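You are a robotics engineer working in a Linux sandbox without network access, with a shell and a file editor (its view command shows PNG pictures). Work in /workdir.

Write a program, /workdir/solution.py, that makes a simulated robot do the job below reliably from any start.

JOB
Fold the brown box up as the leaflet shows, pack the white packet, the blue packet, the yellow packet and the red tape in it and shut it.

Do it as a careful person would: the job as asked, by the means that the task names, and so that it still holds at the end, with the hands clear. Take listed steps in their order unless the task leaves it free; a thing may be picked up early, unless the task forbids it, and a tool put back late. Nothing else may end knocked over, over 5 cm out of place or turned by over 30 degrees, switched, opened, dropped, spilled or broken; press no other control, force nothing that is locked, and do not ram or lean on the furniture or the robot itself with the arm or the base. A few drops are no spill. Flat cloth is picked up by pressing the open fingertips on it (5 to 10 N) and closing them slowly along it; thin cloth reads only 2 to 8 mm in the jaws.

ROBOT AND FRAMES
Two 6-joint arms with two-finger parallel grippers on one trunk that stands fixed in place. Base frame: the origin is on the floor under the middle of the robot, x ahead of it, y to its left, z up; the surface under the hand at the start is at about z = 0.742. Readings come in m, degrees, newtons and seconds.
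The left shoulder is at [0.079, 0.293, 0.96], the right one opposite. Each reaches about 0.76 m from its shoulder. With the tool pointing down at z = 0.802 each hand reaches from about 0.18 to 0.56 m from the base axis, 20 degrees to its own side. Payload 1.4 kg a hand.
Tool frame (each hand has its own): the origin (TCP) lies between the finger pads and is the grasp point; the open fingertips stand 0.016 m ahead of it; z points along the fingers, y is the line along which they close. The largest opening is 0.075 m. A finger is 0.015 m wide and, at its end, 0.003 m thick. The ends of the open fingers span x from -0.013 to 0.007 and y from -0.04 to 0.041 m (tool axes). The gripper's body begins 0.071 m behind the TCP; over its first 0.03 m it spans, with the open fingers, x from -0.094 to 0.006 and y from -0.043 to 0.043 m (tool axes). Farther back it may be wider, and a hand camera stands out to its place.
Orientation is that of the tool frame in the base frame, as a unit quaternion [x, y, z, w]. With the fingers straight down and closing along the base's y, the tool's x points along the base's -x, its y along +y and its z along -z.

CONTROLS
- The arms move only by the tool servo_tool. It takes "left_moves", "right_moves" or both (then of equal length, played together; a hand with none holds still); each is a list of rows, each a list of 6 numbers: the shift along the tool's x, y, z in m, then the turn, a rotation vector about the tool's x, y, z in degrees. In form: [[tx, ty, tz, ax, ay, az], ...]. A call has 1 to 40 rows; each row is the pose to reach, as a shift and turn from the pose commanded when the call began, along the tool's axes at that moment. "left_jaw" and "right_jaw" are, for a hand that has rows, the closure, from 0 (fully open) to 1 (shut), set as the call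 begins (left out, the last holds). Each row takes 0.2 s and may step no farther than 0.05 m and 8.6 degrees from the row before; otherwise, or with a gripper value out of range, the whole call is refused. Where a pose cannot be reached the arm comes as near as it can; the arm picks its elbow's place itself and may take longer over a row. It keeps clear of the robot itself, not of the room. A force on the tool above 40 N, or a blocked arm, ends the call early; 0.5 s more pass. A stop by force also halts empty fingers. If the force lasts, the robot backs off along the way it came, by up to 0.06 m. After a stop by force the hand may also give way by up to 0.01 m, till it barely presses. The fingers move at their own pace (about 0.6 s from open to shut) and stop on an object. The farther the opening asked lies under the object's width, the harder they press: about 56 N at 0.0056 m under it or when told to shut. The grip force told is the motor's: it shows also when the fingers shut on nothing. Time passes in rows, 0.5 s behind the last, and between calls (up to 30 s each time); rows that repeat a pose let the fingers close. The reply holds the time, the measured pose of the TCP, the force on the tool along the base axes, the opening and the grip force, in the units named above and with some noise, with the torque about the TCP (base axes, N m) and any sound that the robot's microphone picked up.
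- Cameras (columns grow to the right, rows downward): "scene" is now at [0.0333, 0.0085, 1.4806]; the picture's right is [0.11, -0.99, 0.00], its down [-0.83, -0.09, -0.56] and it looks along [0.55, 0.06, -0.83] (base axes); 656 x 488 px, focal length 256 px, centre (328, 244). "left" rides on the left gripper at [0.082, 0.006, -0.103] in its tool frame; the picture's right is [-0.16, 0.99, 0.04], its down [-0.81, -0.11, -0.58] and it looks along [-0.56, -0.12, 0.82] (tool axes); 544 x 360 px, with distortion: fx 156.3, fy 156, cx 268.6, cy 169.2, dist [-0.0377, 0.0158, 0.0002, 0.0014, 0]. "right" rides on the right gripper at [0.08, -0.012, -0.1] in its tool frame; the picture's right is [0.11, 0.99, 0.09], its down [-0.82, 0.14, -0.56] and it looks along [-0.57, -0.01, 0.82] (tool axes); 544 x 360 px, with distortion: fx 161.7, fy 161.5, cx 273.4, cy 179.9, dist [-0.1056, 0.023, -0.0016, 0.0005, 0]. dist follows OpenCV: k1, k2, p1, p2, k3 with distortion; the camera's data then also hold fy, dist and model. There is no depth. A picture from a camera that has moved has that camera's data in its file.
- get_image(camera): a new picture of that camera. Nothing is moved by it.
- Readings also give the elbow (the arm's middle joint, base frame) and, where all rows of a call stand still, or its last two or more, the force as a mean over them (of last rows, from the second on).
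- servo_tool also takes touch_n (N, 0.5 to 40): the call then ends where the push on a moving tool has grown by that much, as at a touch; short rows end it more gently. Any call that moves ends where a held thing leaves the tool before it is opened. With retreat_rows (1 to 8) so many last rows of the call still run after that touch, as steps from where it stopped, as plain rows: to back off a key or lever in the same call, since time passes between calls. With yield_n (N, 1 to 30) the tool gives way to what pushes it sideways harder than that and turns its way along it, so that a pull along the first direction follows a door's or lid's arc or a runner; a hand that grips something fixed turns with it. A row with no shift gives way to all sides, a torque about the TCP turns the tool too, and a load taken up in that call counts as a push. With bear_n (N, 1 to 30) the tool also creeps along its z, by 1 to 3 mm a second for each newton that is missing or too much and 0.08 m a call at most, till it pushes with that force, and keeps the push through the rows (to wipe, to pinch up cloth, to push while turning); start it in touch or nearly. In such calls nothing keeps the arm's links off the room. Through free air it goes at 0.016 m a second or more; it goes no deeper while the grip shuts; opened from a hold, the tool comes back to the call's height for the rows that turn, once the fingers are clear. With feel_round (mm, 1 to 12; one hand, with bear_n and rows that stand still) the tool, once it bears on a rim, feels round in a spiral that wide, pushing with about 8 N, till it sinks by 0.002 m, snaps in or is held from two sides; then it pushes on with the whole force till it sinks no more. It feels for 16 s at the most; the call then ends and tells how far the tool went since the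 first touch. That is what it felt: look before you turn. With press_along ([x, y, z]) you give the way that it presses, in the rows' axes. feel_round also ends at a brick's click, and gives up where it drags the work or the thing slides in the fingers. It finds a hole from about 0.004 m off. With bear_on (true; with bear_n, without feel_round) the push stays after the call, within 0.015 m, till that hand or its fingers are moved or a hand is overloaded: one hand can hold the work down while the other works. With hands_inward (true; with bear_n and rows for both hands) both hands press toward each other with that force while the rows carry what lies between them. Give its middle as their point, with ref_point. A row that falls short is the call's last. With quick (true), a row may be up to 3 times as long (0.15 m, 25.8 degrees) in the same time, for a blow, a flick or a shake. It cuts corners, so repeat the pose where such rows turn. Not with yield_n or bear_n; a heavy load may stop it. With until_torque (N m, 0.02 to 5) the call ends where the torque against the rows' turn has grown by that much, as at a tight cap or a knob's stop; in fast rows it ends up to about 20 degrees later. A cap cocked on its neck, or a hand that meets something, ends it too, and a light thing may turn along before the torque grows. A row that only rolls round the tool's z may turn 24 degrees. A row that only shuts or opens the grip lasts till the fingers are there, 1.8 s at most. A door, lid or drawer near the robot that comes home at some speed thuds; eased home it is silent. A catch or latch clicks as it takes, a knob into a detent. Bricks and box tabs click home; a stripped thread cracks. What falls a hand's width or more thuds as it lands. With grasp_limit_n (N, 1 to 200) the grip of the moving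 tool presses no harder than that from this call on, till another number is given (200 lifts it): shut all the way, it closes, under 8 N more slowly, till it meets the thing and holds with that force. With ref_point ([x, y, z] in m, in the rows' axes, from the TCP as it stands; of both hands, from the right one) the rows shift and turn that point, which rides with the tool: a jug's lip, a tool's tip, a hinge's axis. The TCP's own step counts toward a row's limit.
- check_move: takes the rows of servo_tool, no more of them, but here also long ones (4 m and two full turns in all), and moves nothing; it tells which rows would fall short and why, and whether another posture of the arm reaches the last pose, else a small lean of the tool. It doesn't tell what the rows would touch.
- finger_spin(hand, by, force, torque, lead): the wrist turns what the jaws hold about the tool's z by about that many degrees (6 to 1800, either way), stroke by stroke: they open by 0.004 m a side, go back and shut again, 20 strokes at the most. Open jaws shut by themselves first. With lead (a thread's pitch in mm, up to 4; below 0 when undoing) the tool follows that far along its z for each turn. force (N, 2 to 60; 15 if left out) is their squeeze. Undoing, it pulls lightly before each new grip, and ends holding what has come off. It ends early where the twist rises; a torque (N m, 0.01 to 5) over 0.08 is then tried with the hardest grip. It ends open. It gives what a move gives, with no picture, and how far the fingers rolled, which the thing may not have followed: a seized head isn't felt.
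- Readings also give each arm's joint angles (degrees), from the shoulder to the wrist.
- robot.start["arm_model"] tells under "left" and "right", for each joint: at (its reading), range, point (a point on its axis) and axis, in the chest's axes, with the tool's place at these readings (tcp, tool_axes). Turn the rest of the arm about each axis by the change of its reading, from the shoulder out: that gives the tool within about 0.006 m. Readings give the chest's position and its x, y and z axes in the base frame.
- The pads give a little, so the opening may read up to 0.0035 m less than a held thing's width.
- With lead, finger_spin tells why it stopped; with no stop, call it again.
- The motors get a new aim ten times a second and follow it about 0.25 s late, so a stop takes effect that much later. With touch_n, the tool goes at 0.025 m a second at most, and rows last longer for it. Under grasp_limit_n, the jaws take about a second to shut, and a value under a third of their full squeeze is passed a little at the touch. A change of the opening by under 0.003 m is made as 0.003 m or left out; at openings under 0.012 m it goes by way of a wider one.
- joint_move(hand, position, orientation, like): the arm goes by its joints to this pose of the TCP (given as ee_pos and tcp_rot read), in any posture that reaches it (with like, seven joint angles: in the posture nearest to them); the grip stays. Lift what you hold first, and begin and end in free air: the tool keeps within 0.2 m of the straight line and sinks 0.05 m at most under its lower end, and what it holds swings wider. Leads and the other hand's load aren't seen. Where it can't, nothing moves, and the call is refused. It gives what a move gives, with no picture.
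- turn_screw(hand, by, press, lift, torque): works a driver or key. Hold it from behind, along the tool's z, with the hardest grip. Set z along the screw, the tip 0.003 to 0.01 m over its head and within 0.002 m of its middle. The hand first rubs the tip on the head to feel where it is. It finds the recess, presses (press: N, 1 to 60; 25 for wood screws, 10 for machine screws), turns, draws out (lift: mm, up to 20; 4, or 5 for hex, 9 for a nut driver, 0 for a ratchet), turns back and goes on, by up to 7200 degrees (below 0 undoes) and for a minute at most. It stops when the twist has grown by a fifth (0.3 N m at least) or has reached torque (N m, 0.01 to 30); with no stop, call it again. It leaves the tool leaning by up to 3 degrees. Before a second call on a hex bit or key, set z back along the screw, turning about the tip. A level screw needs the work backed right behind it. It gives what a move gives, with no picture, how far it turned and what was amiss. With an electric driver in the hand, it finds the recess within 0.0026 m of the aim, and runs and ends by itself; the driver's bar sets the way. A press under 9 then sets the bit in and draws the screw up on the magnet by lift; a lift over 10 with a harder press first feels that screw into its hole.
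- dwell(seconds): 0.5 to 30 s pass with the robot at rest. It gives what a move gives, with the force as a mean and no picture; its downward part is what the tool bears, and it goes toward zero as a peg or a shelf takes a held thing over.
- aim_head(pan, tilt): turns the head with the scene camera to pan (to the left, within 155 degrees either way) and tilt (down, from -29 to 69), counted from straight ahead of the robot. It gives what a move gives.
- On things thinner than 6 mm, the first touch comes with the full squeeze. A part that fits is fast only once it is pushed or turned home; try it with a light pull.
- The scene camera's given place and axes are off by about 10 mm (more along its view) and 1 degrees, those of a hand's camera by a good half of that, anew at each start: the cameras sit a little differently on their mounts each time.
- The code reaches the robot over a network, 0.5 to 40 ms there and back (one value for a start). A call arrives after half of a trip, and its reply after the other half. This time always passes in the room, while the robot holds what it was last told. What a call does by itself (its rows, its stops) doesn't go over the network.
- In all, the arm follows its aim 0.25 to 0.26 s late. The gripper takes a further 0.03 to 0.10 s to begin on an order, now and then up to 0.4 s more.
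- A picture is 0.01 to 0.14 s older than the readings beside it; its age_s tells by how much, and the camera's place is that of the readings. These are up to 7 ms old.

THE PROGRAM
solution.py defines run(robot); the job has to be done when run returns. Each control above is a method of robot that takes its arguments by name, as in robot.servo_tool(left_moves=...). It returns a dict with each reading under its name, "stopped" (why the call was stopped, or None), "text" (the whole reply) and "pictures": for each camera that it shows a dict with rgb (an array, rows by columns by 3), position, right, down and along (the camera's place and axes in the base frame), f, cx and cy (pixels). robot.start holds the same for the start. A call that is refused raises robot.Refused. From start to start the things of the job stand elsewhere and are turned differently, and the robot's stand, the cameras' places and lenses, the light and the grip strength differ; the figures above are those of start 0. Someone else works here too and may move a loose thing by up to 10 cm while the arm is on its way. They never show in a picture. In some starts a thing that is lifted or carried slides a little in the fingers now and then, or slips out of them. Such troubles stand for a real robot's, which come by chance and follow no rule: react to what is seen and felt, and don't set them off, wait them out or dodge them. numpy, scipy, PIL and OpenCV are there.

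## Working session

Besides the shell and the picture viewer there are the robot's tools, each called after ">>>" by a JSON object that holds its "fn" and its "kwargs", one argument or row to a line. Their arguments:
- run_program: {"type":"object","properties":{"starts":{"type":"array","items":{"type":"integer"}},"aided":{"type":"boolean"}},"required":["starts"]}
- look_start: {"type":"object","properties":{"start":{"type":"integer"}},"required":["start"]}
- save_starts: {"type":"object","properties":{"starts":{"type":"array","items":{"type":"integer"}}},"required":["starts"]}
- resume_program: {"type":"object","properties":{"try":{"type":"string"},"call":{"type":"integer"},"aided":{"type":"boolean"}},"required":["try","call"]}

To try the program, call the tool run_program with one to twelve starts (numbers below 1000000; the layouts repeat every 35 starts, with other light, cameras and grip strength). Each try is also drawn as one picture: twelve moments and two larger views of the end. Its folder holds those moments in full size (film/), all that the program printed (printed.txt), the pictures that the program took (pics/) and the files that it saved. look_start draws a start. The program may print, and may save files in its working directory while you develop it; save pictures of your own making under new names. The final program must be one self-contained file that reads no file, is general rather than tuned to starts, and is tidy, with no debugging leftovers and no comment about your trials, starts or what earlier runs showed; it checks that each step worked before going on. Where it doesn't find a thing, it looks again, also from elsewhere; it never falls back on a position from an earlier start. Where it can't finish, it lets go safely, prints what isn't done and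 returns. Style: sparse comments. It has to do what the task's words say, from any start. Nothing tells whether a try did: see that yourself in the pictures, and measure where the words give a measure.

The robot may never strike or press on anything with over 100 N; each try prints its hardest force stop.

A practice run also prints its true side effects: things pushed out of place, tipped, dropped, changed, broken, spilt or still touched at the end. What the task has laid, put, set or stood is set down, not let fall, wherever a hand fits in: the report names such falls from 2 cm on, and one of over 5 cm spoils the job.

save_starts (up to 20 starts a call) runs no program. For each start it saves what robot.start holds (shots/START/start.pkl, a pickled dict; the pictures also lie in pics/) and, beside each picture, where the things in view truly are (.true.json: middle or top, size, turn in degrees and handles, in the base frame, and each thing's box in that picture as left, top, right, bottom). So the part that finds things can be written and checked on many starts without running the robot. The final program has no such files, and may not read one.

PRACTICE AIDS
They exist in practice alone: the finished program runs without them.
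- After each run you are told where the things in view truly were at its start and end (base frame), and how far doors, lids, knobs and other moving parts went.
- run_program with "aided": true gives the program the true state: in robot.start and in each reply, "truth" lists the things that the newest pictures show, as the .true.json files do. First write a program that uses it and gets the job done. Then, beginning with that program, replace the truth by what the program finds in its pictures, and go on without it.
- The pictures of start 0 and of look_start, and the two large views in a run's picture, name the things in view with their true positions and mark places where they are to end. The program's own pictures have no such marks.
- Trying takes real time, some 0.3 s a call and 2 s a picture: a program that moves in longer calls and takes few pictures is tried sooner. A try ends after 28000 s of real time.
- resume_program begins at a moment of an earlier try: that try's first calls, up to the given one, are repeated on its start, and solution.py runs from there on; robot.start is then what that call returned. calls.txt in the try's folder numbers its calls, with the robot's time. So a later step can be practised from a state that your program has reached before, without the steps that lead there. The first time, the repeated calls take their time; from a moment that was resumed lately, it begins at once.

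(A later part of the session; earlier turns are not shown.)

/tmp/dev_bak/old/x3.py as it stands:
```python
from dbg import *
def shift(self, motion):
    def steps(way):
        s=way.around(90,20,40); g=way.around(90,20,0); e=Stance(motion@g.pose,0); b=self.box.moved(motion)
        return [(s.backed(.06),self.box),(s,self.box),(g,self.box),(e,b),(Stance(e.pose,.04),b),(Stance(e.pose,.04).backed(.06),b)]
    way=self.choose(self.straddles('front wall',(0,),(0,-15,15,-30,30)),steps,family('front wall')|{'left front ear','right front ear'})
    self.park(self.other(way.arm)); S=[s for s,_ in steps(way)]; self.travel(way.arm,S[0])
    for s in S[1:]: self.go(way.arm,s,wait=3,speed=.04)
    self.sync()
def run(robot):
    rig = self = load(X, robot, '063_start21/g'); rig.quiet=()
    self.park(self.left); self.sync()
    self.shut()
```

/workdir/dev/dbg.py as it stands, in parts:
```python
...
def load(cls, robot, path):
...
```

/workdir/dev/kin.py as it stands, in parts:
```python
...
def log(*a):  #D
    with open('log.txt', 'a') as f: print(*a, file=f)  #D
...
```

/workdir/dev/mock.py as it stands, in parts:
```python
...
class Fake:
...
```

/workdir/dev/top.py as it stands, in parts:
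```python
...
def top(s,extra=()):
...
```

```bash
cd /workdir/dev; cat pack.py
```

```text
from fold import *

# ---------------------------------------------------------------- moving things

HANDY = np.array([0.42, -0.02])  # where both arms get at the box best


class Packer(Folder):
    def free(self, thing):
        """The room around a thing on the table."""
        others = np.vstack([self.clutter({thing.name}), self.box.cloud(), self.leaflet])
        return min(cdist(thing.cloud[::3, :2], others[:, :2]).min(), self.on_table(thing.cloud))

    def slots(self, thing):
        """Places for a thing in the free quarters of the box, with their costs."""
        others, places = self.clutter({thing.name}), []
        for corner, spin in product(corners(*INSIDE.T, [0])[:, :2], range(0, 360, 30 if thing.round else 90)):
            half = np.sign(corner) * np.roll(thing.size[:2], spin // 90) / 2
            inner, outer = INSIDE.mean(0) + half + 3 * np.sign(corner), corner - half
            for shares in product((0.6, 0), repeat=2):
                pose = self.box.pose @ frame(np.r_[inner + shares * (outer - inner), CARD / 2] * MM, turn(spin * UP))
                if cdist(thing.moved(pose @ invert(thing.pose)).cloud, others).min() > 0.005:
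                    places.append((-0.3 * sum(shares), pose))
        return places

    def spots(self, thing, swept=()):
        """Free places for a thing on the table, some within either arm's reach, with their costs."""
        def reach(arm, pose):
            return np.linalg.norm((pose[:3, 3] - arm.points[0])[:2])

        packers = self.arms if swept else [min(self.arms, key=lambda arm: reach(arm, self.box.pose) - 0.06 * (arm is self.left))]
        disc, places = Thing(thing.name, np.eye(4), (72, 72, 20)), []
        for place in corners(np.arange(0.05, 0.5, 0.025), np.arange(0.36, -0.37, -0.025), [0]):
            pose = self.table @ frame(place)
            clear = pose[0, 3] > 0.21 and all(cdist([pose[:2, 3]], points[:, :2]).min() > 0.055 for points in swept)
            if clear and self.free(disc.moved(pose)) > 0.01:
                places.append((10 * max(min(reach(arm, pose) for arm in packers), 0.42, 0.74 - pose[0, 3]) - 5 * place[1], pose))
        places.sort(key=lambda entry: entry[0])
        chosen = {k for arm in self.arms for k in [k for k, (_, pose) in enumerate(places) if reach(arm, pose) < 0.66][:16]}
        return [(places[k][0], places[k][1] @ frame(axes=turn(spin * UP))) for k in chosen for spin in range(0, 360, 30)]

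    def carries(self, thing, places):
        """Ways to take a thing by two of its sides and set it down at one of the places."""
        def take(grip):
            stance = grip.at(thing.pose[:3, 3] + 0.004 * UP, opening=min(grip.width + grip.play, 0.075))
            stance = stance.shifted(grip.axes[:, 2] * [1, 1, 0] * grip.ahead)
            return [stance.shifted(0.045 * UP), stance, stance.but(opening=grip.width).shifted(lift)]

        def put(way):
            end = grip.path[1].but(pose=way.motion @ grip.path[1].pose, opening=grip.width + 0.007)
            aside, (length, angle) = np.cross(UP, (end.pose - grip.path[1].pose)[:3, 3]) * way.bow, gap(end.pose, grip.path[1].pose)
            over = [grip.path[2].but(pose=frame(aside * sind(180 * share)) @ blend(grip.path[2].pose, end.shifted(lift).pose, share))
                    for share in np.linspace(0, 1, 3 + int(max(length / 0.035, angle / 25)))]
            return [*over, end.shifted(lift / 2), end]

        def passes(way):
            """Whether the thing itself keeps clear of what stands higher than it is carried."""
            tall = np.vstack([self.leaflet, self.box.cloud()])
            rooms = cdist([stance.pose[:3, 3] for stance in way.path[:-2]], tall[tall[:, 2] > self.box.pose[2, 3] + 0.064]).min(1)
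            return rooms.min() >= min(rooms[0], rooms[-1], 0.045)

        lift, grips = (self.box.pose[2, 3] + 0.068 - thing.pose[2, 3]) * UP, []
        for arm, spin, lean, play in product(self.arms, range(0, 360, 30 if thing.round else 90), (0, 14, 24, 34, 44), (0.024, 0.011)):
            width = thing.size[1 - spin // 90 % 2] * MM
            grips.append(Poke(arm=arm, axes=thing.pose[:3, :3] @ turn(spin * UP) @ turn(-lean * EY) @ DOWN, width=width, play=play, lean=lean,
                              dbg=(spin, lean),  #D
                              ahead=0.005 if lean < 40 else -0.012, cost=lean / 60 + 10 * width - 50 * play))
        cheap = min((cost for cost, _ in places), default=0) + 0.5
        ends = [(cost + 2 * abs(bow), pose, bow) for cost, pose in places for bow in (0, -0.3, 0.3) if not bow or gap(pose, thing.pose)[0] > 0.25]
        for tier in ([end for end in ends if end[0] < cheap], [end for end in ends if end[0] >= cheap]):
            tried = []
            for grip in self.ranked(grips, take, {thing.name, "floor"}):
                tried.append((grip.arm, grip.lean))
                if tried.count(tried[-1]) <= 4:
                    ways = [Poke(arm=grip.arm, grip=grip, motion=pose @ invert(thing.pose), cost=cost, bow=bow) for cost, pose, bow in tier]
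                    ways = [way for way in ways if way.arm.solve(way.motion @ grip.path[1].pose)[1] > 1]
                    yield from filter(passes, self.ranked(ways, put, {thing.name, "floor"}))

    def carry(self, name, places):
        """Takes a thing to one of the places that a function gives for it."""
        way = first(self.carries(self.things[name], places(self.things[name])), "the " + name)
        yield way, way.grip

        def holding():
            return abs(arm.opening - way.grip.width) < 0.006

        def set_down(stance):
            self.move({arm: stance.shifted(-0.002 * UP).pose}, speed=0.05, wait=1); self.say('set', arm)
            self.go(arm, stance, grasp_limit_n=200, wait=2)
            self.go(arm, stance.shifted(0.066 * UP), speed=0.06)

        arm, before = way.arm, self.things[name].pose
        self.park(self.other(arm))
        self.travel(arm, way.grip.path[0])
        if name not in self.watch(still=True) and not self.setbacks:
            raise Setback(f"the {name} is not seen under the hand")
        if np.any(np.greater(gap(before, self.things[name].pose), (0.008, 10))):
            return
        motion = self.things[name].pose @ invert(before)
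        above, start, raised = (stance.but(pose=motion @ stance.pose) for stance in way.grip.path)
        self.go(arm, above, start.shifted(0.024 * UP))
        self.settle(arm, arm.goal)
        self.go(arm, start.but(pose=frame(-0.024 * UP) @ arm.goal), speed=0.04, wait=1); self.say('down', arm)
        if arm.pose[2, 3] > start.pose[2, 3] + 0.008:
            raise Setback(f"the fingers came down on the {name}")
        self.go(arm, start, jaws={arm: 0}, grasp_limit_n=10, wait=6); self.say('grip', arm)
        self.unsettled.add(name)
        for leg in ([raised], way.path[1:-2], way.path[-2:-1]):
            if not holding() or self.move({arm: [stance.pose for stance in leg]}, speed=0.06, wait=1)["stopped"]:
                if holding():
                    self.move({arm: [frame((raised.pose - arm.pose)[2, 3] * UP) @ arm.pose, raised.pose]}, speed=0.06)
                if holding():
                    set_down(start)
                raise Setback(f"the {name} is not carried off")
            self.say('leg', arm)  #D
        set_down(way.path[-1])
        self.unsettled.remove(name)
        self.things[name] = self.things[name].moved(way.motion @ invert(motion))
        self.watch()

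    def slide(self, name):
        """Draws a thing that is too far off to be gripped nearer with a fingertip."""
        def path(way):
            stance = way.at(way.place, 0 if thing.round else 4)
            end = stance.but(pose=frame(way.shift) @ stance.pose, push=stance.push[:3] - 0.5 * stance.push[2] * unit(way.shift))
            return [stance.shifted(0.03 * UP), stance, end, end.shifted(0.03 * UP)]

        thing, ways = self.things[name], []
        for arm, swerve, length in product(self.arms, (0, -25, 25, -50, 50), (0.09, 0.05)):
            shift = turn(swerve * UP) @ unit((arm.points[0] - thing.pose[:3, 3]) * [1, 1, 0]) * length
            if min(self.free(thing.moved(frame(shift * share))) for share in (0.25, 0.5, 0.75, 1)) > min(self.free(thing) - 0.002, 0.008):
                place = thing.pose[:3, 3] + (thing.size[2] - 8 * thing.round) * MM * UP + 0.004 * unit(shift)
                for way in self.pokes(place, (35, 45, 55, 62, 68), (0, -90, 90), arms=[arm]):
                    way.shift, way.cost = shift, way.cost + abs(swerve) / 60 - 10 * length
                    ways.append(way)
        way = first(self.ranked(ways, path, {name}), "the " + name)
        yield way

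        self.park(self.other(way.arm))
        self.land(way.arm, *way.path[:2]); self.say('on', way.arm)
        self.go(way.arm, way.path[2], speed=0.03); self.say('slid', way.arm)
        self.leave(way.arm, way.path[3])
        self.things[name] = thing.moved(frame(way.shift))
        self.watch()

    def awkwardness(self, pose):
        return np.linalg.norm(pose[:2, 3] - HANDY) + 0.002 * gap(pose, frame(axes=turn(180 * UP)))[1]

    def blocking(self, swept):
        """The things that the box would come too near to on its way."""
        middles = np.array([thing.pose[:2, 3] for thing in self.things.values()]).reshape(-1, 2)
        now, least = (cdist(middles, points[:, :2]).min(1) for points in (swept[0], np.vstack(swept)))
        return [name for name, near in zip(self.things, least < np.minimum(now - 0.003, 0.05)) if near and not self.packed(self.things[name])]

    def courses(self):
        """Courses on which the box could slide elsewhere, handiest end first, each with what it sweeps."""
        start, found = self.box.pose, []
        shape = apply(invert(start), self.box.cloud()[::3])
        front = apply(invert(self.table), self.leaflet)[:, 0].min()
        for x, y, yaw in product(np.arange(0.1, 0.25, 0.02), np.arange(-0.04, 0.29, 0.03), range(-24, 33, 8)):
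            end = self.table @ frame([x, y, CARD / 2 * MM], turn((180 + yaw) * UP))
            local = apply(invert(self.table) @ end, shape)
            if local[:, 0].max() > front - 0.012 or local[:, 1].max() > TABLE[2, 1] * MM or np.all(np.less(gap(start, end), (0.012, 5))):
                continue
            course = [blend(start, end, share) for share in np.linspace(0, 1, 4)]
            swept = [apply(pose, shape) for pose in course]
            found.append((self.awkwardness(end) + gap(start, end)[0] / 4 + 0.08 * len(self.blocking(swept)), course, swept))
        return [entry[1:] for entry in sorted(found, key=lambda entry: entry[0])]

    def drag(self, course):
        """Slides the box by one of its raised sides."""
        def path(way):
            grip = way.around(self.box.bent({way.name: way.tilt}), way.name, 30)
            moved = [grip.but(pose=pose @ invert(course[0]) @ grip.pose, box=Carton(pose, grip.box.angles)) for pose in course]
            start, end = grip.but(opening=0.04), moved[-1].but(opening=0.04)
            return [start.backed(0.05), start, *moved, end, end.backed(0.05)]

        ways = [Straddle(**vars(way), name=name) for name in SIDES if self.box.angles[name] > 45
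                for way in self.straddles(name, (0, -40, 40), (0, -15, 15, -30, 30), np.minimum(self.box.angles[name] + np.array([15, 5]), 90))]
        way = first(self.ranked(ways, path, SIDES), "the box's sides")
        yield way

        self.park(self.other(way.arm))
        self.travel(way.arm, way.path[0])
        self.go(way.arm, way.path[1])
        self.go(way.arm, way.path[2], wait=3); self.say('pinched', way.arm)
        self.go(way.arm, *way.path[3:-2], speed=0.05); self.say('dragged', way.arm)
        self.place(Carton(course[-1], self.box.angles))
        self.go(way.arm, way.path[-2], wait=2)
        self.go(way.arm, way.path[-1])
        self.watch()
```

```bash
cd /workdir/runs; python3 - <<'EOF'
import glob,re,numpy as np
for f in sorted(glob.glob('/workdir/runs/*/log.txt')):
    pos={}; cur=None
    for l in open(f):
        m=re.match(r'(\d+) slide (\w)\w+ \w+ (\S+)',l)
        if m: cur=(m[2].upper(),m[3],pos.get(m[2].upper()),m[1])
        for k,x,y,r in re.findall(r'([BWYR])=(-?\d+),(-?\d+),\d+/(\S+)',l): pos[k]=(int(x),int(y),r)
        if ' on:' in l: on=l.split('on:')[1].split('|')[0]
        if 'slid:' in l and cur and cur[2] and '523' not in f: print(f.split('/')[3],cur[3],cur[0],cur[1],cur[2],'moved %.0f'%np.hypot(*np.subtract(pos[cur[0]][:2],cur[2][:2])),pos[cur[0]][2],on)
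EOF
grep -A3 " slide " 107_start523/log.txt | grep -v "see\|--" | head -30 | cut -c1-120
```

```text
101_start181 811 W l(45,90,0)1.0 (698, 67, '-80') moved 88 -81  l -222,-134,23 e-1,-1,0 F0,1,4 
101_start197 764 Y l(35,0,0)1.0 (688, 285, '-157') moved 89 -156  l -283,-254,23 e1,-1,-0 F5,-2,7 
103_start210 764 W l(35,0,0)1.0 (636, 150, '-162') moved 91 -162  l -208,-141,24 e1,0,-0 F1,-0,4 
103_start239 884 Y l(55,-90,0)0.8 (748, 73, '3') moved 79 1  l -261,-150,20 e1,1,-1 F-1,0,4 
103_start241 771 B l(35,0,0)1.0 (643, 164, '-36') moved 82 -37  l -204,-177,22 e1,-0,-2 F-1,-0,5 
105_start272 685 Y l(45,0,0)1.0 (672, 119, '52') moved 55 52  l -268,-222,23 e0,2,-1 F-0,-0,4 
106_start262 762 R r(35,-90,0)1.0 (664, -23, '-11') moved 45 -12  r -230,-134,12 e1,-1,0 F0,1,-0 
107_start496 757 W l(45,90,0)1.0 (698, 67, '-80') moved 80 -81  l -223,-123,23 e-0,0,1 F0,-0,6 
107_start496 770 W l(35,0,0)1.0 (622, 92, '-81') moved 89 -80  l -147,-144,26 e-1,1,1 F-0,0,4 
107_start506 750 R r(35,-90,0)0.0 (227, -541, '-68') moved 33 -68  r 6,630,13 e-2,2,2 F1,0,2 
700 slide blue packet l(62,90,0)0.4
  706 on: l -314,15,24 e-2,-0,2 F-1,-0,4 | Y=453,75,759/73
  707 slid: l -214,-2,1 e10,0,-21 F-5,0,2 | box398,66/161 B=702,-53,757/-91 R=375,97,759/84 W=421,15,760/70 Y=444,83,759
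712 slide blue packet l(62,90,0)1.0
  718 on: l -323,11,23 e-0,0,1 F1,0,4 |
  719 slid: l -223,-5,2 e11,-0,-20 F-5,1,0 | box393,71/159 B=701,-52,757/-91 R=371,102,759/83 W=415,19,760/69 Y=440,86,7
724 slide blue packet l(55,90,0)1.0
  730 on: l -313,8,23 e-1,-0,1 F2,-0,4 | Y=440,87,759/70
  731 slid: l -210,-6,1 e12,-1,-21 F-4,1,1 |
737 slide blue packet l(55,90,0)1.0
  744 on: l -311,10,23 e0,0,1 F-6,-0,3 |
  745 slid: l -211,-6,1 e12,-1,-21 F-4,2,2 |
750 slide blue packet l(55,90,0)1.0
  756 on: l -312,9,22 e-1,-1,0 F1,-0,4 |
  757 slid: l -210,-5,1 e12,-1,-21 F-4,1,2 |
762 slide blue packet l(55,90,0)1.0
  769 on: l -311,11,22 e-1,1,0 F-1,-0,4 |
  770 slid: l -210,-6,1 e12,-1,-21 F-5,0,1 |
775 slide blue packet l(55,90,0)1.0
  781 on: l -311,9,22 e0,-0,0 F2,-0,5 |
  782 slid: l -211,-6,1 e11,-2,-21 F-5,0,2 |
787 slide blue packet l(55,90,0)1.0
  794 on: l -311,8,22 e-1,-1,0 F-1,-0,3 |
  795 slid: l -209,-6,1 e13,-1,-21 F-2,-0,1 |
800 slide blue packet l(62,90,0)1.0
  807 on: l -328,7,24 e-1,1,2 F-5,-1,2 |
  808 slid: l -227,-8,1 e11,-1,-21 F-4,1,0 | box392,71/159 B=699,-51,757/-91 W=414,19,760/69 Y=439,87,759/70
813 slide blue packet l(55,90,0)0.8
  819 on: l -309,8,22 e-0,-2,-0 F-0,-0,5 |
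  820 slid: l -208,-5,1 e12,-1,-21 F-4,1,1 |
```

```bash
cd /workdir/dev; cat plan.py
```

```text
from rig import *

# ---------------------------------------------------------------- planning


class Stance:
    """A hand's pose and opening, the force and torque that it pushes with, and the box as it then is."""

    def __init__(self, pose, opening=0.0, push=(), box=None):
        self.pose, self.opening, self.push, self.box = pose, opening, np.r_[push, np.zeros(6)][:6], box

    def but(self, **changes):
        return Stance(**{**vars(self), **changes})

    def shifted(self, shift):
        return self.but(pose=frame(shift) @ self.pose, push=())

    def backed(self, distance):
        return self.shifted(-distance * self.pose[:3, 2])


class Straddle(SimpleNamespace):
    """A way to hold the jaws across a crease. Places are (out, up) in mm from the crease."""

    def at(self, inner, tilt, opening, press=0.0, share=0.0, moment=0.0, drag=0.0):
        """The inner fingertip at a place; the press acts that share of the way to the outer one."""
        axes = turn(tilt * EX)
        across = axes[:, 1] * opening * MM
        middle = np.r_[self.along, inner] * MM + across / 2 + axes[:, 2] * 7.5 * MM * abs(sind(self.lean))
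        pose = self.hinge @ frame(middle, axes @ turn(self.lean * EY) @ turn(self.flip * UP) @ DOWN)
        torque = np.cross(self.hinge[:3, :3] @ across * (share - 0.5), -press * UP) + moment * self.hinge[:3, 0]
        return Stance(pose, opening * MM, np.r_[-press * UP - drag * self.hinge[:3, 1], torque])

    def around(self, box, name, radius, opening=0.0):
        """The fingers to both sides of a panel, that far from its crease."""
        way = Straddle(**{**vars(self), "hinge": box.frames[name] @ PANELS[name].hinge})
        return way.at((radius, opening / 2), -90, opening).but(box=box)


class Poke(SimpleNamespace):
    """A way to hold the fingers, with fixed axes, against the card."""

    EDGES = np.vstack([np.linspace(FINGER[k], FINGER[k + 4], 25) * [1, sign, 1] for k in (1, 3) for sign in (1, -1)])

    def at(self, place, press=0.0, opening=0.0):
        """The fingertips' lowest corner at the height of a place."""
        rise = np.abs(self.axes[2, :2]) @ [0.0075, 0.003 + opening / 2]
        return Stance(frame(place + rise * UP, self.axes), opening, -press * UP)

    def against(self, box, name, point, force=0.0, palm=False, opening=0.0):
        """At a point (mm, in the hinge's frame) of a panel's outer face."""
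        panel, face = PANELS[name], box.frames[name]
        axes = face[:3, :3].T @ self.axes
        tip = apply(panel.hinge, np.r_[point, 0] * MM) - np.sign(self.axes[2, 1]) * axes[:, 1] * opening / 2
        hand = np.vstack([self.EDGES, *[KNUCKLE, KNUCKLE * [1, -1, 1]] * palm])
        edges = (tip + np.vstack([hand + np.sign(hand) * EY * opening / 2, *[PALM] * palm]) @ axes.T) / MM
        sunk = np.max(edges[panel.outside(edges) < 0, 2]) + CARD / 2
        return Stance(frame(apply(face, tip - sunk * MM * UP), self.axes), opening, force * face[:3, 2], box)


def first(ways, what):
    for way in ways:
        return way
    raise NoWay(f"no hand gets at {what}")


class Planner(Rig):
    demand, whim, setbacks, ignored = 0.0, 0.0, 0, ()
    random = np.random.default_rng(0)

    def other(self, arm):
        return self.left if arm is self.right else self.right

    def straddles(self, name, places, leans=(0,), tilts=(0,), arms=None):
        hinge = self.box.crease(name)[0]
        return [Straddle(arm=arm, hinge=hinge, along=along, flip=flip, lean=lean, tilt=tilt,
                         cost=abs(lean) / 60 + abs(along - places[0]) / 400 + (tilts[0] - tilt) / 25)
                for arm, along, flip, lean, tilt in product(arms or self.arms, places, (0, 180), leans, tilts)]

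    def pokes(self, place, leans=(15, 0, 30, 42), rolls=(0, -45, 45, -90, 90), banks=(0,), arms=None):
        """Ways that lean out from the shoulder."""
        ways = []
        for arm, lean, roll, bank in product(arms or self.arms, leans, rolls, banks):
            heading = np.degrees(np.arctan2(*(place - arm.points[0])[1::-1]))
            axes = turn(heading * UP) @ turn(-lean * EY) @ turn(bank * EX) @ turn(roll * UP) @ DOWN
            ways.append(Poke(arm=arm, axes=axes, place=place, cost=(abs(lean - leans[0]) + abs(bank)) / 60 + abs(roll) / 400))
            ways[-1].dbg = lean, roll, bank  #D
        return ways

    def squared(self, arm, tilts, leans=(0, 15, -15, 30, -30, 40), spins=(0, 180), **more):
        """Ways that are square to the box: tilted toward its front and leaning toward its right."""
        return [Poke(arm=arm, axes=self.box.pose[:3, :3] @ turn(tilt * EX) @ turn(lean * EY) @ turn(spin * UP) @ DOWN,
                     dbg=(tilt, lean, spin),  #D
                     cost=abs(lean) / 60 + abs(tilt - tilts[0]) / 40, **more) for tilt, lean, spin in product(tilts, leans, spins)]

    def clutter(self, but=()):
        return np.vstack([self.beyond] + [thing.cloud for name, thing in self.things.items() if name not in (*but, *self.ignored)])

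    def on_table(self, points):
        """How far inside the table's edges points lie."""
        local = apply(invert(self.table), points)[..., :2]
        return np.min(np.minimum(local - TABLE[0] * MM, TABLE[2] * MM - local))

    def room(self, arm, angles, opening, cloud, touched, others):
        """How free a posture is: under 0 it is barred, from 1 on it is roomy."""
        shape = Shape(arm, angles, opening, arm.base(angles))
        lowest = min(shape.corners[8:, 2].min(), (shape.balls[:, 2] - shape.RADII).min())
        farthest = max((shape.corners @ self.table[:3, 0]).max(), (shape.balls @ self.table[:3, 0] + shape.RADII).max())
        rooms = (shape.from_trunk() - 0.02, shape.distance(self.leaflet) - 0.01, lowest - self.table[2, 3] - 0.006,
                 self.table[:3, 3] @ self.table[:3, 0] + TABLE[1, 0] * MM - farthest,
                 min(map(shape.from_arm, others)) - 0.025, 2 * (shape.distance(cloud) - 0.003),
                 2 * (shape.distance(touched, fingers=False) - 0.003))
        self.why = "plate leaflet table wall arm things touched".split()[np.argmin(rooms)]  #D
        return min(rooms) / 0.015

    def ease(self, arm, path, touched, others):
        """The least room along a path of stances."""
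        least, postures = 1.0, []
        for stance in path:
            angles, margin = arm.solve(stance.pose)
            self.why = "reach"  #D
            if margin > 0 and np.any(stance.push):
                (asked, give), force = arm.motors(stance.pose, stance.push), stance.push[:3]
                asked = asked + give
                margin = min(margin, arm.margin(asked), 8 * (24.6 - np.abs(give).max()))
                least = min(least, Shape(arm, asked, stance.opening).from_trunk() / 0.015 - 1)
                if least < self.demand: self.why = "virtual"  #D
                if force[2] < -6:
                    least = min(least, self.on_table(stance.pose[:3, 3] + np.cross(force, stance.push[3:]) / (force @ force)) / 0.015 - 0.7)
                    if least < self.demand and self.why == "reach": self.why = "edge"  #D
            least = min(least, (margin - 1) / 8)
            if least < self.demand or postures and abs(angles[5] - postures[-1][5]) > 120:
                return -1
            postures.append(angles)
        for angles, stance in zip(postures, path):
            box = stance.box or self.box
            cloud = np.vstack([self.clutter(touched), box.cloud(set(PANELS) - set(touched))])
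            least = min(least, self.room(arm, angles, stance.opening, cloud, box.cloud(set(PANELS) & set(touched)), others))
            if least < self.demand:
                self.why += str(path.index(stance))  #D
                break
        return least

    def ranked(self, ways, path, touched=(), beside=None):
        """The ways that are free along their paths, best first. The other arm is parked or at the stances beside."""
        others = {self.other(arm): [self.shape(arm, stance.pose, stance.opening) for stance in beside or [Stance(self.parked(arm))]]
                  for arm in self.arms}
        whim = max(self.whim, 0.4 * min(self.setbacks - 1, 3))
        queue = sorted((way.cost - 1 + whim * self.random.random(), k, False) for k, way in enumerate(ways))
        while queue:
            cost, k, tried = heapq.heappop(queue)
            way = ways[k]
            if tried:
                yield way
                continue
            way.path = path(way)
            ease = self.ease(way.arm, way.path, touched, others[way.arm])
            way.ease = ease; WHYS[self.why] = WHYS.get(self.why, 0) + 1  #D
            if ease >= self.demand:
                heapq.heappush(queue, (cost + 1 - ease, k, True))

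    def pins(self, way, spots, force, beside=None):
        """Ways for the other hand to hold the box down at one of the spots (mm on the flat blank)."""
        def path(pin):
            stance = pin.at(pin.place, force)
            return [stance.backed(0.08), stance.backed(0.04), *(stance.but(box=other.box) for other in beside[1:] if other.box), stance]

        beside = beside or way.path[::len(way.path) // 6 + 1] + way.path[-1:]
        ways = [pin for spot in spots for pin in self.pokes(apply(self.box.pose, np.r_[spot, CARD / 2] * MM),
                                                            banks=(0, -20, 20, -35, 35), arms=[self.other(way.arm)])]
        touched = {name for name, panel in PANELS.items() if panel.outside(np.array(spots)).min() < 0}
        return self.ranked(ways, path, touched, beside)

    def pinned(self, ways, spots, force):
        return ((way, pin) for way in islice(ways, 3) for pin in self.pins(way, spots, force))

    def travel(self, arm, stance):
        """Takes a hand through free air to a stance."""
        start, end = arm.solve(arm.goal)[0], arm.solve(stance.pose)[0]
        other = self.shape(self.other(arm), self.other(arm).goal, self.other(arm).opening)
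        cloud, opening, table = np.vstack([self.clutter(), self.box.cloud()]), max(arm.opening, stance.opening or 0), self.table[2, 3]

        def room(angles):
            tips = apply(arm.base(angles) @ arm.forward(angles), [[0, -opening / 2, 0], [0, opening / 2, 0]])
            return min(self.room(arm, angles, opening, cloud, cloud[:0], [other]), (tips[:, 2].min() - table) / 0.015)

        def raised(pose, height):
            place = np.r_[pose[:2, 3], max(pose[2, 3], table + height)]
            return np.clip(arm.solve(frame(place, pose[:3, :3]))[0], *(arm.range + [10, -10]).T)

        def drawn_in(angles, posture):
            return np.r_[angles[0], posture, angles[5]]

        routes = [[]] + [[raised(arm.goal, h), raised(stance.pose, h)] for h in (0.1, 0.15, 0.22)]
        routes += [[route[0], drawn_in(start, posture), drawn_in(end, posture), route[1]]
                   for posture in ([15, 95, 65, 90], [-10, 105, 50, 90], [-20, 85, 50, 90]) for route in routes[1:3]]
        ends, best = (room(start), room(end)), (-np.inf, None)
        for tries in range(300):
            if tries >= len(routes):
                varied = (best[1] or routes[1]) + self.random.normal(size=(len(best[1]) or 2, 6)) * [8, 12, 12, 15, 8, 15]
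                routes.append(list(np.clip(varied, *(arm.range + [10, -10]).T)))
            stops = [start, *routes[tries], end]
            path = np.vstack([np.linspace(a, b, int(np.max(np.abs(b - a) / [2, 2, 2, 5, 5, 8])) + 2) for a, b in zip(stops, stops[1:])])
            away = [np.max(np.abs(path - angles) / [4, 4, 4, 10, 10, 20], 1) for angles in (start, end)]
            wanted = np.minimum(1.5, np.minimum(ends[0] + away[0] / 2, ends[1] + away[1] / 2) - 0.3)
            spare = np.inf
            for k in self.random.permutation(len(path)):
                if (spare := min(spare, room(path[k]) - wanted[k])) <= best[0]:
                    break
            else:
                best = spare, routes[tries]
            if best[0] >= -tries / 400:
                break
        if best[0] < 0 or tries > 9: log('  travel lacks %.1f' % best[0], tries, len(best[1]), arm.name, np.round(ends, 1))  #D
        if best[0] < -1.6:
            raise NoWay(f"the {arm.name} arm has no free way")
        reply = self.swing(arm, stance.pose, best[1], stance.opening)
        if reply["stopped"] or "leant" in reply["text"]:
            raise Setback(f"the {arm.name} arm met something on its way")
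        if np.abs(arm.inverse(arm.read)[0] - arm.motors(stance.pose)[0]).max() > 0.8:
            self.jump(arm, stance.pose)

    def park(self, *arms):
        for arm in arms:
            if self.out(arm):
                self.travel(arm, Stance(self.parked(arm), None))

    def go(self, arm, *stances, **options):
        """Goes through stances. A stop because something has left the jaws slackens both arms; they take up their stances again."""
        jaws, other = options.pop("jaws", {arm: stances[-1].opening}), self.other(arm)
        paths, kept = {arm: [(stance.pose, stance.push) for stance in stances]}, [(other.goal, other.push)]
        for _ in range(4):
            stopped = self.move(paths, jaws=jaws, **options)["stopped"]
            if "held thing" not in (stopped or "") or arm.opening < 0.0012:
                break
            paths = {arm: paths[arm][-1:], other: kept}
        if stopped:
            raise Setback(f"the {arm.name} hand was stopped")

    def land(self, arm, above, stance):
        """Comes down to a stance and lets its push build up."""
        self.travel(arm, above)
        self.go(arm, stance.shifted(0.005 * unit((above.pose - stance.pose)[:3, 3])))
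        self.settle(arm, arm.goal)
        light = unit(stance.push) * min(np.linalg.norm(stance.push), 4.5)
        self.go(arm, *(stance.but(push=light * k / 3) for k in range(4)), stance, speed=0.013, wait=1)

    def leave(self, arm, above):
        self.go(arm, above.but(pose=blend(arm.goal, above.pose, 0.02)), above)

    def lift_off(self, arm, above):
        """Draws the open jaws off the card. Card that springs against them would be taken along, so they open wider on the way."""
        self.go(arm, above.but(pose=blend(arm.goal, above.pose, 0.3), opening=0.075), wait=2)
        self.go(arm, above, jaws=None)

    def insist(self, arm, stance, most, what):
        """Goes to a stance against a load, pushing with as much as it takes up to a limit."""
        for _ in range(5):
            push = arm.push + 0.7 * arm.lack()
            self.go(arm, stance.but(push=push * most / max(np.linalg.norm(push), most)), speed=0.04)
            if gap(arm.pose, arm.goal)[0] < 0.005:
                break
        if gap(arm.pose, arm.goal)[0] > 0.012 or arm.opening > stance.opening + 0.005:
            raise Setback(what + " jams")

    def withdraw(self):
        """Takes the load off the hands, then lets go and takes them off the work."""
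        stances = {arm: Stance(arm.pose, min(arm.opening + 0.024 * (arm.opening > 0.0005), 0.075))
                   for arm in self.arms if self.out(arm)}
        if stances:
            rise = np.clip(self.table[2, 3] + 0.1 - min(arm.pose[2, 3] for arm in stances), 0.01, 0.1)
            self.move({arm: [here.pose, here.backed(0.003).pose] for arm, here in stances.items()}, wait=2)
            for back, up in ((0.005, 0), (rise / 2, rise / 2)):
                self.move({arm: here.backed(back).shifted(up * UP).pose for arm, here in stances.items()},
                          jaws={arm: here.opening for arm, here in stances.items()}, wait=2, grasp_limit_n=200)
```

```bash
cd /workdir/dev; cat r4.py; cat spot.py; rm -f ../view/a.png; OMP_NUM_THREADS=1 python3 r4.py 107_start523/918
```

```text
from dbg import *
import sys,glob
def rec(path):
    d=pickle.load(open(path if path[0]=='/' else '/workdir/runs/'+path.replace('/','/rec/')+'.pkl','rb'))
    calls,st,arms,known=d['state']; rig=SimpleNamespace(box=Carton(*st['box']),off=st['off'],robot=SimpleNamespace(known=known))
    d['before']=rig.box; d['true']=true_box(rig); d['views']=[unpack_view(v) for v in d['views']]; d['st']=st; d['known']=known; d['calls']=calls
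    return d
if __name__=='__main__':
    rows=[]
    for a in sys.argv[1:]:
        d=rec(a); row=[]
        for v in d['views'][:2]:
            im=v.rgb.astype(np.uint8)
            if not v.arm:
                c=v.project(apply(d['true'].pose,[0,.08,0])).astype(int); im=cv2.resize(im[c[1]-66:c[1]+54,c[0]-110:c[0]+110],None,fx=3,fy=3,interpolation=cv2.INTER_CUBIC)
            row.append(im)
        rows.append(np.hstack(row))
    cv2.imwrite('/workdir/view/a.png',np.vstack(rows)[...,::-1])
from track import *

# ---------------------------------------------------------------- finding the things

# The colours of each thing's body and printed band against the table's: red over green, green over blue, brightness.
PRINTS = {"white packet": ((0.04, 0.02, 0.48), (0.19, 0.06, 0.12)), "blue packet": ((-0.17, -0.15, 0.22), (-0.17, -0.22, -0.05)),
          "yellow packet": ((0.17, 0.72, 0.15), (0.09, 0.1, -0.2)), "red tape": ((0.95, 0.08, -0.3), (0.95, 0.08, -0.3))}
COLOUR_STEPS = np.float32([0.06, 0.07, 0.12])
GRID = corners(range(0, 480, 6), range(-402, 438, 6), [15]).reshape(80, 140, 3) * MM


def off_hue(colours, hue):
    """How far colours are from a hue, which may be paler or stronger."""
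    (x, y), (u, v) = np.moveaxis(colours[..., :2], -1, 0), np.moveaxis(hue[..., :2], -1, 0)
    share = np.clip((x * u + y * v) / (u * u + v * v), 0.65, 1.6)
    return (x - share * u) ** 2 + (y - share * v) ** 2


class Sighting:
    """What a picture says of the things that lie on the table or in the box."""

    def __init__(self, evidence, table, box, tall):
        view = self.view = evidence.view
        self.evidence, self.seen, self.card = evidence, invert(view.pose) @ table, (evidence.tint[1] - evidence.tint[0]) / COLOUR_STEPS[:2]
        for points in tall:
            view.hide(apply(invert(view.pose), points[points[:, 2] > table[2, 3] + 0.022]), 1)
        colours = np.float32(np.dstack([chroma(view.rgb) - evidence.tint[0], np.log(view.rgb.sum(2) + 18)]) / COLOUR_STEPS)
        self.colours = [np.dstack([cv2.GaussianBlur(colours, (0, 0), k / 2), ndimage.morphological_gradient(colours[..., 2], 2 * k + 1)]) for k in (1, 2, 3, 4)]
        self.masks = np.dstack([view.hidden, cv2.erode(silhouette(view, box_borders(view, box)), np.ones((5, 5)))])
        colours, on_card, ground = self.at(GRID, 0)
        ground &= on_card | (np.hypot(colours[..., 0], colours[..., 1]) < 1)
        ground &= ndimage.morphological_gradient(colours[..., 2], 3) < 1.5
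        self.light = ndimage.gaussian_filter(ground * colours[..., 2], 6) / ndimage.gaussian_filter(ground + 1e-6, 6)

    def at(self, points, blur):
        """The colours at points of the table's frame, whether card is behind them, and whether they are in sight."""
        local = np.float32(points) @ np.float32(self.seen[:3, :3].T) + np.float32(self.seen[:3, 3])
        pixels = self.view.pixels(local)
        masks = sample(self.masks, pixels) > 0
        return sample(self.colours[blur], pixels), masks[..., 1], self.view.shows(local, 1) & ~masks[..., 0]

    def likeness(self, name, points, wanted, light, blur=0):
        """From -1 where points look like the ground or another thing to 1 where they have the wanted colours."""
        colours, on_card, shown = self.at(points, blur)
        colours[..., 2] -= light
        wanted = wanted / COLOUR_STEPS
        rivals = [self.card] + [PRINTS[other][0] / COLOUR_STEPS for other in PRINTS if other not in (name, "white packet")]
        ground = np.min([off_hue(colours, hue) for hue in rivals] + [np.sum(colours[..., :3] ** 2, -1) + 99 * on_card], 0)
        miss = off_hue(colours, wanted) + np.fmax(np.abs(colours[..., 2] - wanted[..., 2]) - 2 - 2 * on_card, 0) ** 2
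        return (ground - miss) / (ground + miss + 2) * shown, np.tanh(colours[..., 3] / 3) * shown, shown

    def scores(self, thing, places):
        """For each of the places (x, y, turn): how well the thing fits, how its body's colour does, and how much of that shows."""
        eye = invert(self.seen)[:3, 3] - [*places[:, :2].mean(0), 0]
        scale = self.view.focal[0] * MM / np.linalg.norm(eye)
        cell = np.argmin(np.linalg.norm(GRID[..., :2] - places[:, :2].mean(0), axis=2))
        spins = Rotation.from_rotvec(places[:, 2:] * UP, degrees=True).as_matrix().transpose(0, 2, 1)
        origins = (places * [1, 1, 0])[:, None]

        (body, band), height = np.array(PRINTS[thing.name]), thing.size[2] * MM * UP
        edge, ways = rim(thing.outline, 6.9)
        outward = np.cross(ways, UP)
        top = np.vstack([edge - 3 * outward, edge[::2] - 8 * outward[::2] if thing.round else edge[::2] * [0.6, 0.45, 0]])
        banded = (top[:, 1] > 0.14 * thing.size[1]) & (thing.size[2] < 25) & (not thing.round)
        border = corners(np.linspace(-0.42, 0.42, 8) * thing.size[0], 0.14 * thing.size[1] + np.array([-1.5, 2]), [0])
        top, edge, border = (points * MM @ spins + origins for points in (top, edge, border))
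        ways, outward = ways @ spins, outward @ spins
        facing = (outward @ unit(eye) > 0.08)[..., None]

        like = partial(self.likeness, thing.name, light=self.light.flat[cell], blur=min(int(2.5 * scale), 3))
        printed, busy, shown = like(top + height, np.where(banded[:, None], band, body))
        sides, around = (like(points, body * [1, 1, np.nan]) for points in (edge + height / 2, edge + height * ~facing + (3 + 1 / scale) * MM * outward))
        fits = printed @ np.where(banded, 0.6, 1) + (busy - 0.5 * shown) @ banded
        fits += 0.5 * (sides[0] * facing[..., 0] - np.maximum(around[0], around[1]) + 0.3 * around[2]).sum(1)
        colours, _, clear = self.at(border + height, 0)
        fits += 1.5 * banded.any() * (np.tanh((colours[:, ::2, 2] - colours[:, 1::2, 2]) / 2 - 0.3) * clear[:, ::2] * clear[:, 1::2]).sum(1)
        for weight, points in ((1, edge + height), (0.6 * facing[..., 0], edge)):
            pixels, ahead = (self.view.pixels(apply(self.seen, points + shift * ways)) for shift in (0, MM))
            fits -= (weight * (self.evidence.across(pixels, unit(ahead - pixels)) + 0.15) * self.at(points, 0)[2]).sum(1)
        return np.array([fits / len(banded), printed[:, ~banded].mean(1), shown.mean(1)]) * np.clip(5 * scale * unit(eye)[2] - 0.4, 0, 3)


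def locate(sightings, thing, place, widths=(13, 6, 3, 1.5)):
    """The best place near a given one: how well it fits, how plainly it is seen and how like the thing it is coloured."""
    wide = widths[0] > 6
    shifts = np.linspace(-widths[0], widths[0], 5 + 2 * wide) * MM
    places = place + corners(shifts, shifts, [0] if thing.round else range(0, 360, 15) if wide else shifts * 1800)
    fits, colours, shown = sum(sighting.scores(thing, places) for sighting in sightings)
    if len(widths) == 1:
        k = np.argmax(fits)
        return SimpleNamespace(place=places[k], size=thing.size, fit=fits[k] / (shown[k] + 0.2), shown=shown[k], colour=colours[k] / (shown[k] + 0.2))
    sectors = (places[:, 2] - place[2] + 40) // 90
    starts = [places[np.argmax(np.where(sectors == sector, fits, -99))] for sector in set(sectors)]
    return max((locate(sightings, thing, start, widths[1:]) for start in starts), key=lambda found: found.fit * found.shown ** 0.5)


def likely_places(sightings, name, free):
    """The places where the pictures show most of a thing's colour."""
    likeness = sum(np.maximum(each.likeness(name, GRID, PRINTS[name][0], each.light)[0], -0.3) for each in sightings)
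    likeness = ndimage.gaussian_filter(likeness, 2.8) - ndimage.gaussian_filter(likeness, 7) / 2
    peaks = np.where((likeness == ndimage.maximum_filter(likeness, 7)) & free, likeness, -9)
    return GRID.reshape(-1, 3)[np.argsort(-peaks, None)[:3]] * [1, 1, 0]
```

View /workdir/view/a.png

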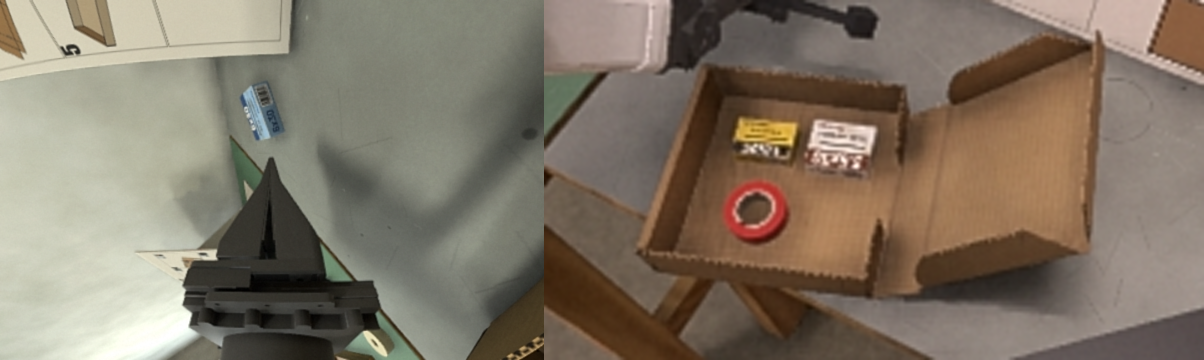

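```bash
cd /workdir/dev; cat x3.py; cat top.py; grep -E "^[0-9]+ |course|no way|SETB" ../runs/107_start506/log.txt | grep -v "stroke\|fold_ear" | cut -c1-150 | tail -42; grep -E "set:|slid" ../runs/107_start506/log.txt | cut -c1-150
```

```text
from aided import *
def first_stroke(s,name,S,press,side):
    _, length, angle = s.box.crease(name); W=68; pin=(length-W,1.5)
    def path(way):
        st=way.at(pin,-2.5,75,press,.08); return [st.backed(.025),st,st.backed(.07),way.at(pin,22,W-3,press)]
    try: way=first(s.ranked(s.straddles(name,(0,-22,22,-36,36),(0,12,-12,22,-22,30,-30)),path,STANDING if name in STANDING else {name,PANELS[name].parent}),name)
    except NoWay: return log(name,'noway')
    arm=way.arm; out=[]
    def rec():
        B=true_box(s); f=apply(invert(B.crease(name)[0])@arm.pose,[[0,arm.opening/2,0],[0,-arm.opening/2,0]])[:,1:]*1000; f=f[np.argsort(f[:,0])]
        out.append(f"{B.crease(name)[2]:.0f}/{arm.opening*1000:.1f}/{s.robot.reply[arm.name+'_grip_force']:.0f}(i{f[0,0]:.0f} dz{f[1,1]-f[0,1]:.1f} F{np.linalg.norm(arm.force):.0f})")
    def at(t,share=0):
        st=way.at(pin,t,min(W,arm.opening*1000),press,share); st.push[:3]-=side*way.hinge[:3,1]; return st
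    s.park(s.other(arm))
    try:
        s.land(arm,*way.path[:2]); J={arm:.056}
        s.go(arm,at(-2.5,.08),jaws=J,grasp_limit_n=16,wait=6); rec()
        s.go(arm,*map(at,(-2.5,-2.5,-2.5,-2.5,-2.5,3.5,9.5,15.5)),jaws=J,grasp_limit_n=S,wait=10); rec(); w=arm.opening*1000
        s.go(arm,way.at(pin,0,w,12),jaws=None); s.go(arm,way.at(pin,0,W+4,0),grasp_limit_n=200)
    except Failed: out.append('STOP'); s.go(arm,Stance(arm.goal,.075),grasp_limit_n=200)
    s.go(arm,way.path[2]); s.box=true_box(s)
    log(f'S{S}',SHORT[name],arm.name[0],f'L{way.lean}',*out,'rest %.0f'%s.box.crease(name)[2])
def run(robot):
    s=Aided(Spy(robot)); s.begin(); open('log.txt','w'); save(s,'a'); k=int(s.box.pose[0,3]*1e5)
    def work():
        for j,n in enumerate(('left side','left wing','right side','right wing','flap','inner wall')): first_stroke(s,n,*[(18,28,0),(20,30,2),(23,33,3)][(j+k)%3])
    guarded(s,work)
from mock import *
def top(s,extra=()):
    im=np.full((640,760,3),255,np.uint8); P=lambda p:(int(380-p[1]*700),int(600-p[0]*700))
    cv2.polylines(im,[np.array([P(p) for p in apply(s.table,np.c_[TABLE,np.zeros(4)]*MM)])],True,(0,0,0))
    cv2.rectangle(im,P((-.05,.405)),P((.125,-.405)),(90,90,90))
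    for p in s.leaflet: cv2.circle(im,P(p),1,(0,160,0))
    for p in s.box.cloud(): cv2.circle(im,P(p),1,(40,120,180))
    for c in extra:
        for p in c: cv2.circle(im,P(p),1,(255,0,255))
    for n,t in s.things.items():
        for p in t.cloud: cv2.circle(im,P(p),1,dict(w=(150,150,150),b=(255,0,0),y=(0,200,230),r=(0,0,255))[n[0]])
    for a in s.arms: cv2.circle(im,P(a.points[0]),5,(0,0,0)); cv2.circle(im,P(a.points[0]),int(.56*700),(200,200,200))
    return im
120 lay_over left side 150 r(0,180,0,28)1.0
  no way no hand gets at the right side {'reach': 384, 'virtual': 392, 'plate0': 4, 'plate1': 4}
  course [ 333.2 -168.2  141.6] []
134 drag  r(0,180,0,90)1.0 [ 333.2 -168.2  141.6]
211 lay_over right side 150 r(25,0,0,28)1.0
  no way no hand gets at the left front ear {'reach': 2028, 'touched1': 2, 'leaflet1': 6, 'leaflet': 2, 'things': 1, 'leaflet0': 3, 'virtual': 498, 'a
  course [ 317.5 -155.8  141.6] []
225 drag  r(0,180,0,90)1.0 [ 317.5 -155.8  141.6]
  no way no hand gets at the right back ear {'plate0': 23, 'reach': 17}
  course [426.3 -50.6 141.6] ['blue packet', 'yellow packet', 'red tape']
278 carry blue packet  r()0.4 r(180,34,34)1.0
296 carry yellow packet  r()0.6 r(90,44,44)0.6
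314 carry red tape  r()1.0 r(60,24,24)1.0
333 drag  r(40,180,0,90)1.0 [426.3 -50.6 141.6]
391 raise_front l(-25,0,-24,-36)1.0 r(15,-45,0)1.0
408 crease_top l(-42,0,-20,5)0.9
422 roll_front l(-25,0,-24,-46)1.0 r(15,-90,0)0.4
  no way no hand gets at the right wing {'reach': 300, 'virtual': 248, 'plate0': 12}
  course [463.5  -3.5 149.6] []
552 drag  l(0,0,0,90)1.0 [463.5  -3.5 149.6]
  no way no hand gets at the flap {'reach': 150, 'things': 4, 'plate0': 2, 'leaflet': 1, 'virtual': 13, 'arm': 1, 'leaflet1': 1}
  course [385.1  58.5 165.6] []
675 drag  l(0,180,0,90)1.0 [385.1  58.5 165.6]
684 raise_back r(0,180,0,42)0.4 r(-34,0,180,0)0.4 l(30,0,-20)0.5
712 carry white packet slots l()1.0 l(180,0,0)1.0
730 carry blue packet slots r()0.5 r(180,34,34)0.3
750 slide red tape r(35,-90,0)0.0
  course [429.2 -14.7 117.6] []
764 drag  l(0,0,0,90)0.5 [429.2 -14.7 117.6]
  292 set: r -172,-266,3 e2,1,-2 F0,1,1 o41.0 | B=620,-49,746/-159
  310 set: r -187,295,8 e2,0,2 F1,-0,3 o54.0 | Y=293,-495,745/-68
  329 set: r -168,363,7 e0,1,3 F0,-1,6 o52.7 | R=227,-541,744/-68
  724 set: l 40,-36,4 e2,1,0 F-0,0,2 o45.0 | W=363,108,749/165
  744 set: r 35,27,8 e1,0,1 F-0,0,0 o41.0 | B=353,41,749/165
750 slide red tape r(35,-90,0)0.0
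  757 slid: r 41,633,14 e0,0,0 F1,-0,-1 | R=194,-536,744/-68
```

```bash
cd /workdir/dev; rm -f ../view/a.png; cat > t12.py <<'EOF'
from top import *
ims=[]
for k in sys.argv[1:]:
    s=load(Mock,None,k); s.robot=Fake(None); ims.append(top(s)[:,80:])
cv2.imwrite('/workdir/view/a.png',np.hstack(ims))
EOF
sed -i 's/np.full((640,760,3)/np.full((640,860,3)/' top.py; OMP_NUM_THREADS=1 python3 t12.py 107_start506/278 107_start506/764; cat mock.py
```

```text
from dbg import *
import sys, kin, traceback
class Fake:
    calls=0; Refused=KeyError; known={}
    def __init__(s,st): s.start=st
    def dwell(s,**k): pass
class Mock(Dev):
    def say(s,*a): pass
    def send(s,rows,jaws=None,**o):
        for a,r in rows.items():
            a.aim=r[-1]; q,g=a.motors(a.goal,a.push); a.read=a.forward(q+g*SAG/(SAG+SOFTNESS))
            if jaws and a in jaws: a.opening=jaws[a] or {10:s.width,25:.003,38:.003}.get(o.get('grasp_limit_n'),0)
        return dict(stopped=None,text="")
    def planned(s,m,a,w):
        s.robot.calls+=1; Dev.planned(s,m,a,w)
        if m.__name__==s.stop: raise Failed('stop')
        if m.__name__=='carry': s.width=w[1].width
    def jump(s,a,p): a.goal=a.aim=p; a.read=a.forward(a.motors(p)[0])
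    def watch(s,angles=(),still=False,fixed=()):
        s.box=s.box.bent({**dict(angles),**dict(fixed)}); return set(SIZES)
    def prepare(s): pass
    def census(s): s.park(*s.arms)
    def dwell(s,t): pass
def setup(n):
    R=np.random.default_rng(n); noisy=n>34; n%=35
    L=pickle.load(open('/workdir/dev/layouts.pkl','rb'))[n]
    m=Mock(Fake(pickle.load(open(f'/workdir/shots/{n}/start.pkl','rb')))); m.width=0
    m.box=Carton(L['b']@frame([0,0,.0015])); F={1:(355,29),3:(355,24),16:(358,-212),21:(353,-22),31:(333,-44)}.get(n,(355,0)); F=frame(np.r_[F,0]*MM); m.furnish(L['t'],L['t']@F)
    m.things={k:Thing(k,frame([*t['centre'][:2],L['z']],turn(UP*t['yaw']))) for k,t in L['T'].items() if k in SIZES}
    if noisy:
        W=frame(R.uniform(-1,1,3)*[.005,.005,.004],turn(UP*R.normal()))
        m.box=Carton(W@m.box.pose); m.things={k:t.moved(W) for k,t in m.things.items()}
        m.furnish(W@m.table@frame(R.normal(size=3)*[.004,.004,0]),W@m.table@F@frame([R.normal()*.003,0,0]))
        for a in m.arms: a.offsets=R.normal(size=6)*[.4,.7,.7,1.2,1.2,3.5]; a.shift=R.normal(size=3)*[.008,.004,.003]
    for a in m.arms: m.jump(a,m.parked(a))
    return m
if __name__=='__main__':
  for n in map(int,sys.argv[1:]):
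    os.makedirs(f'/tmp/mock/{n}',exist_ok=True); os.chdir(f'/tmp/mock/{n}'); open('log.txt','w'); t0=time.time()
    m=setup(n); res='ok'; m.stop=os.environ.get('STOP')
    m.work()
    if hasattr(m,'fault'): res=f'FAILED {m.fault} {WHYS}'
    T=open('log.txt').read()
    print(n,'%.0fs'%(time.time()-t0),'drags',T.count(' drag'),'carries',T.count(' carry'),'slides',T.count(' slide'),'lacks',T.count('lacks'),res,flush=True)
```

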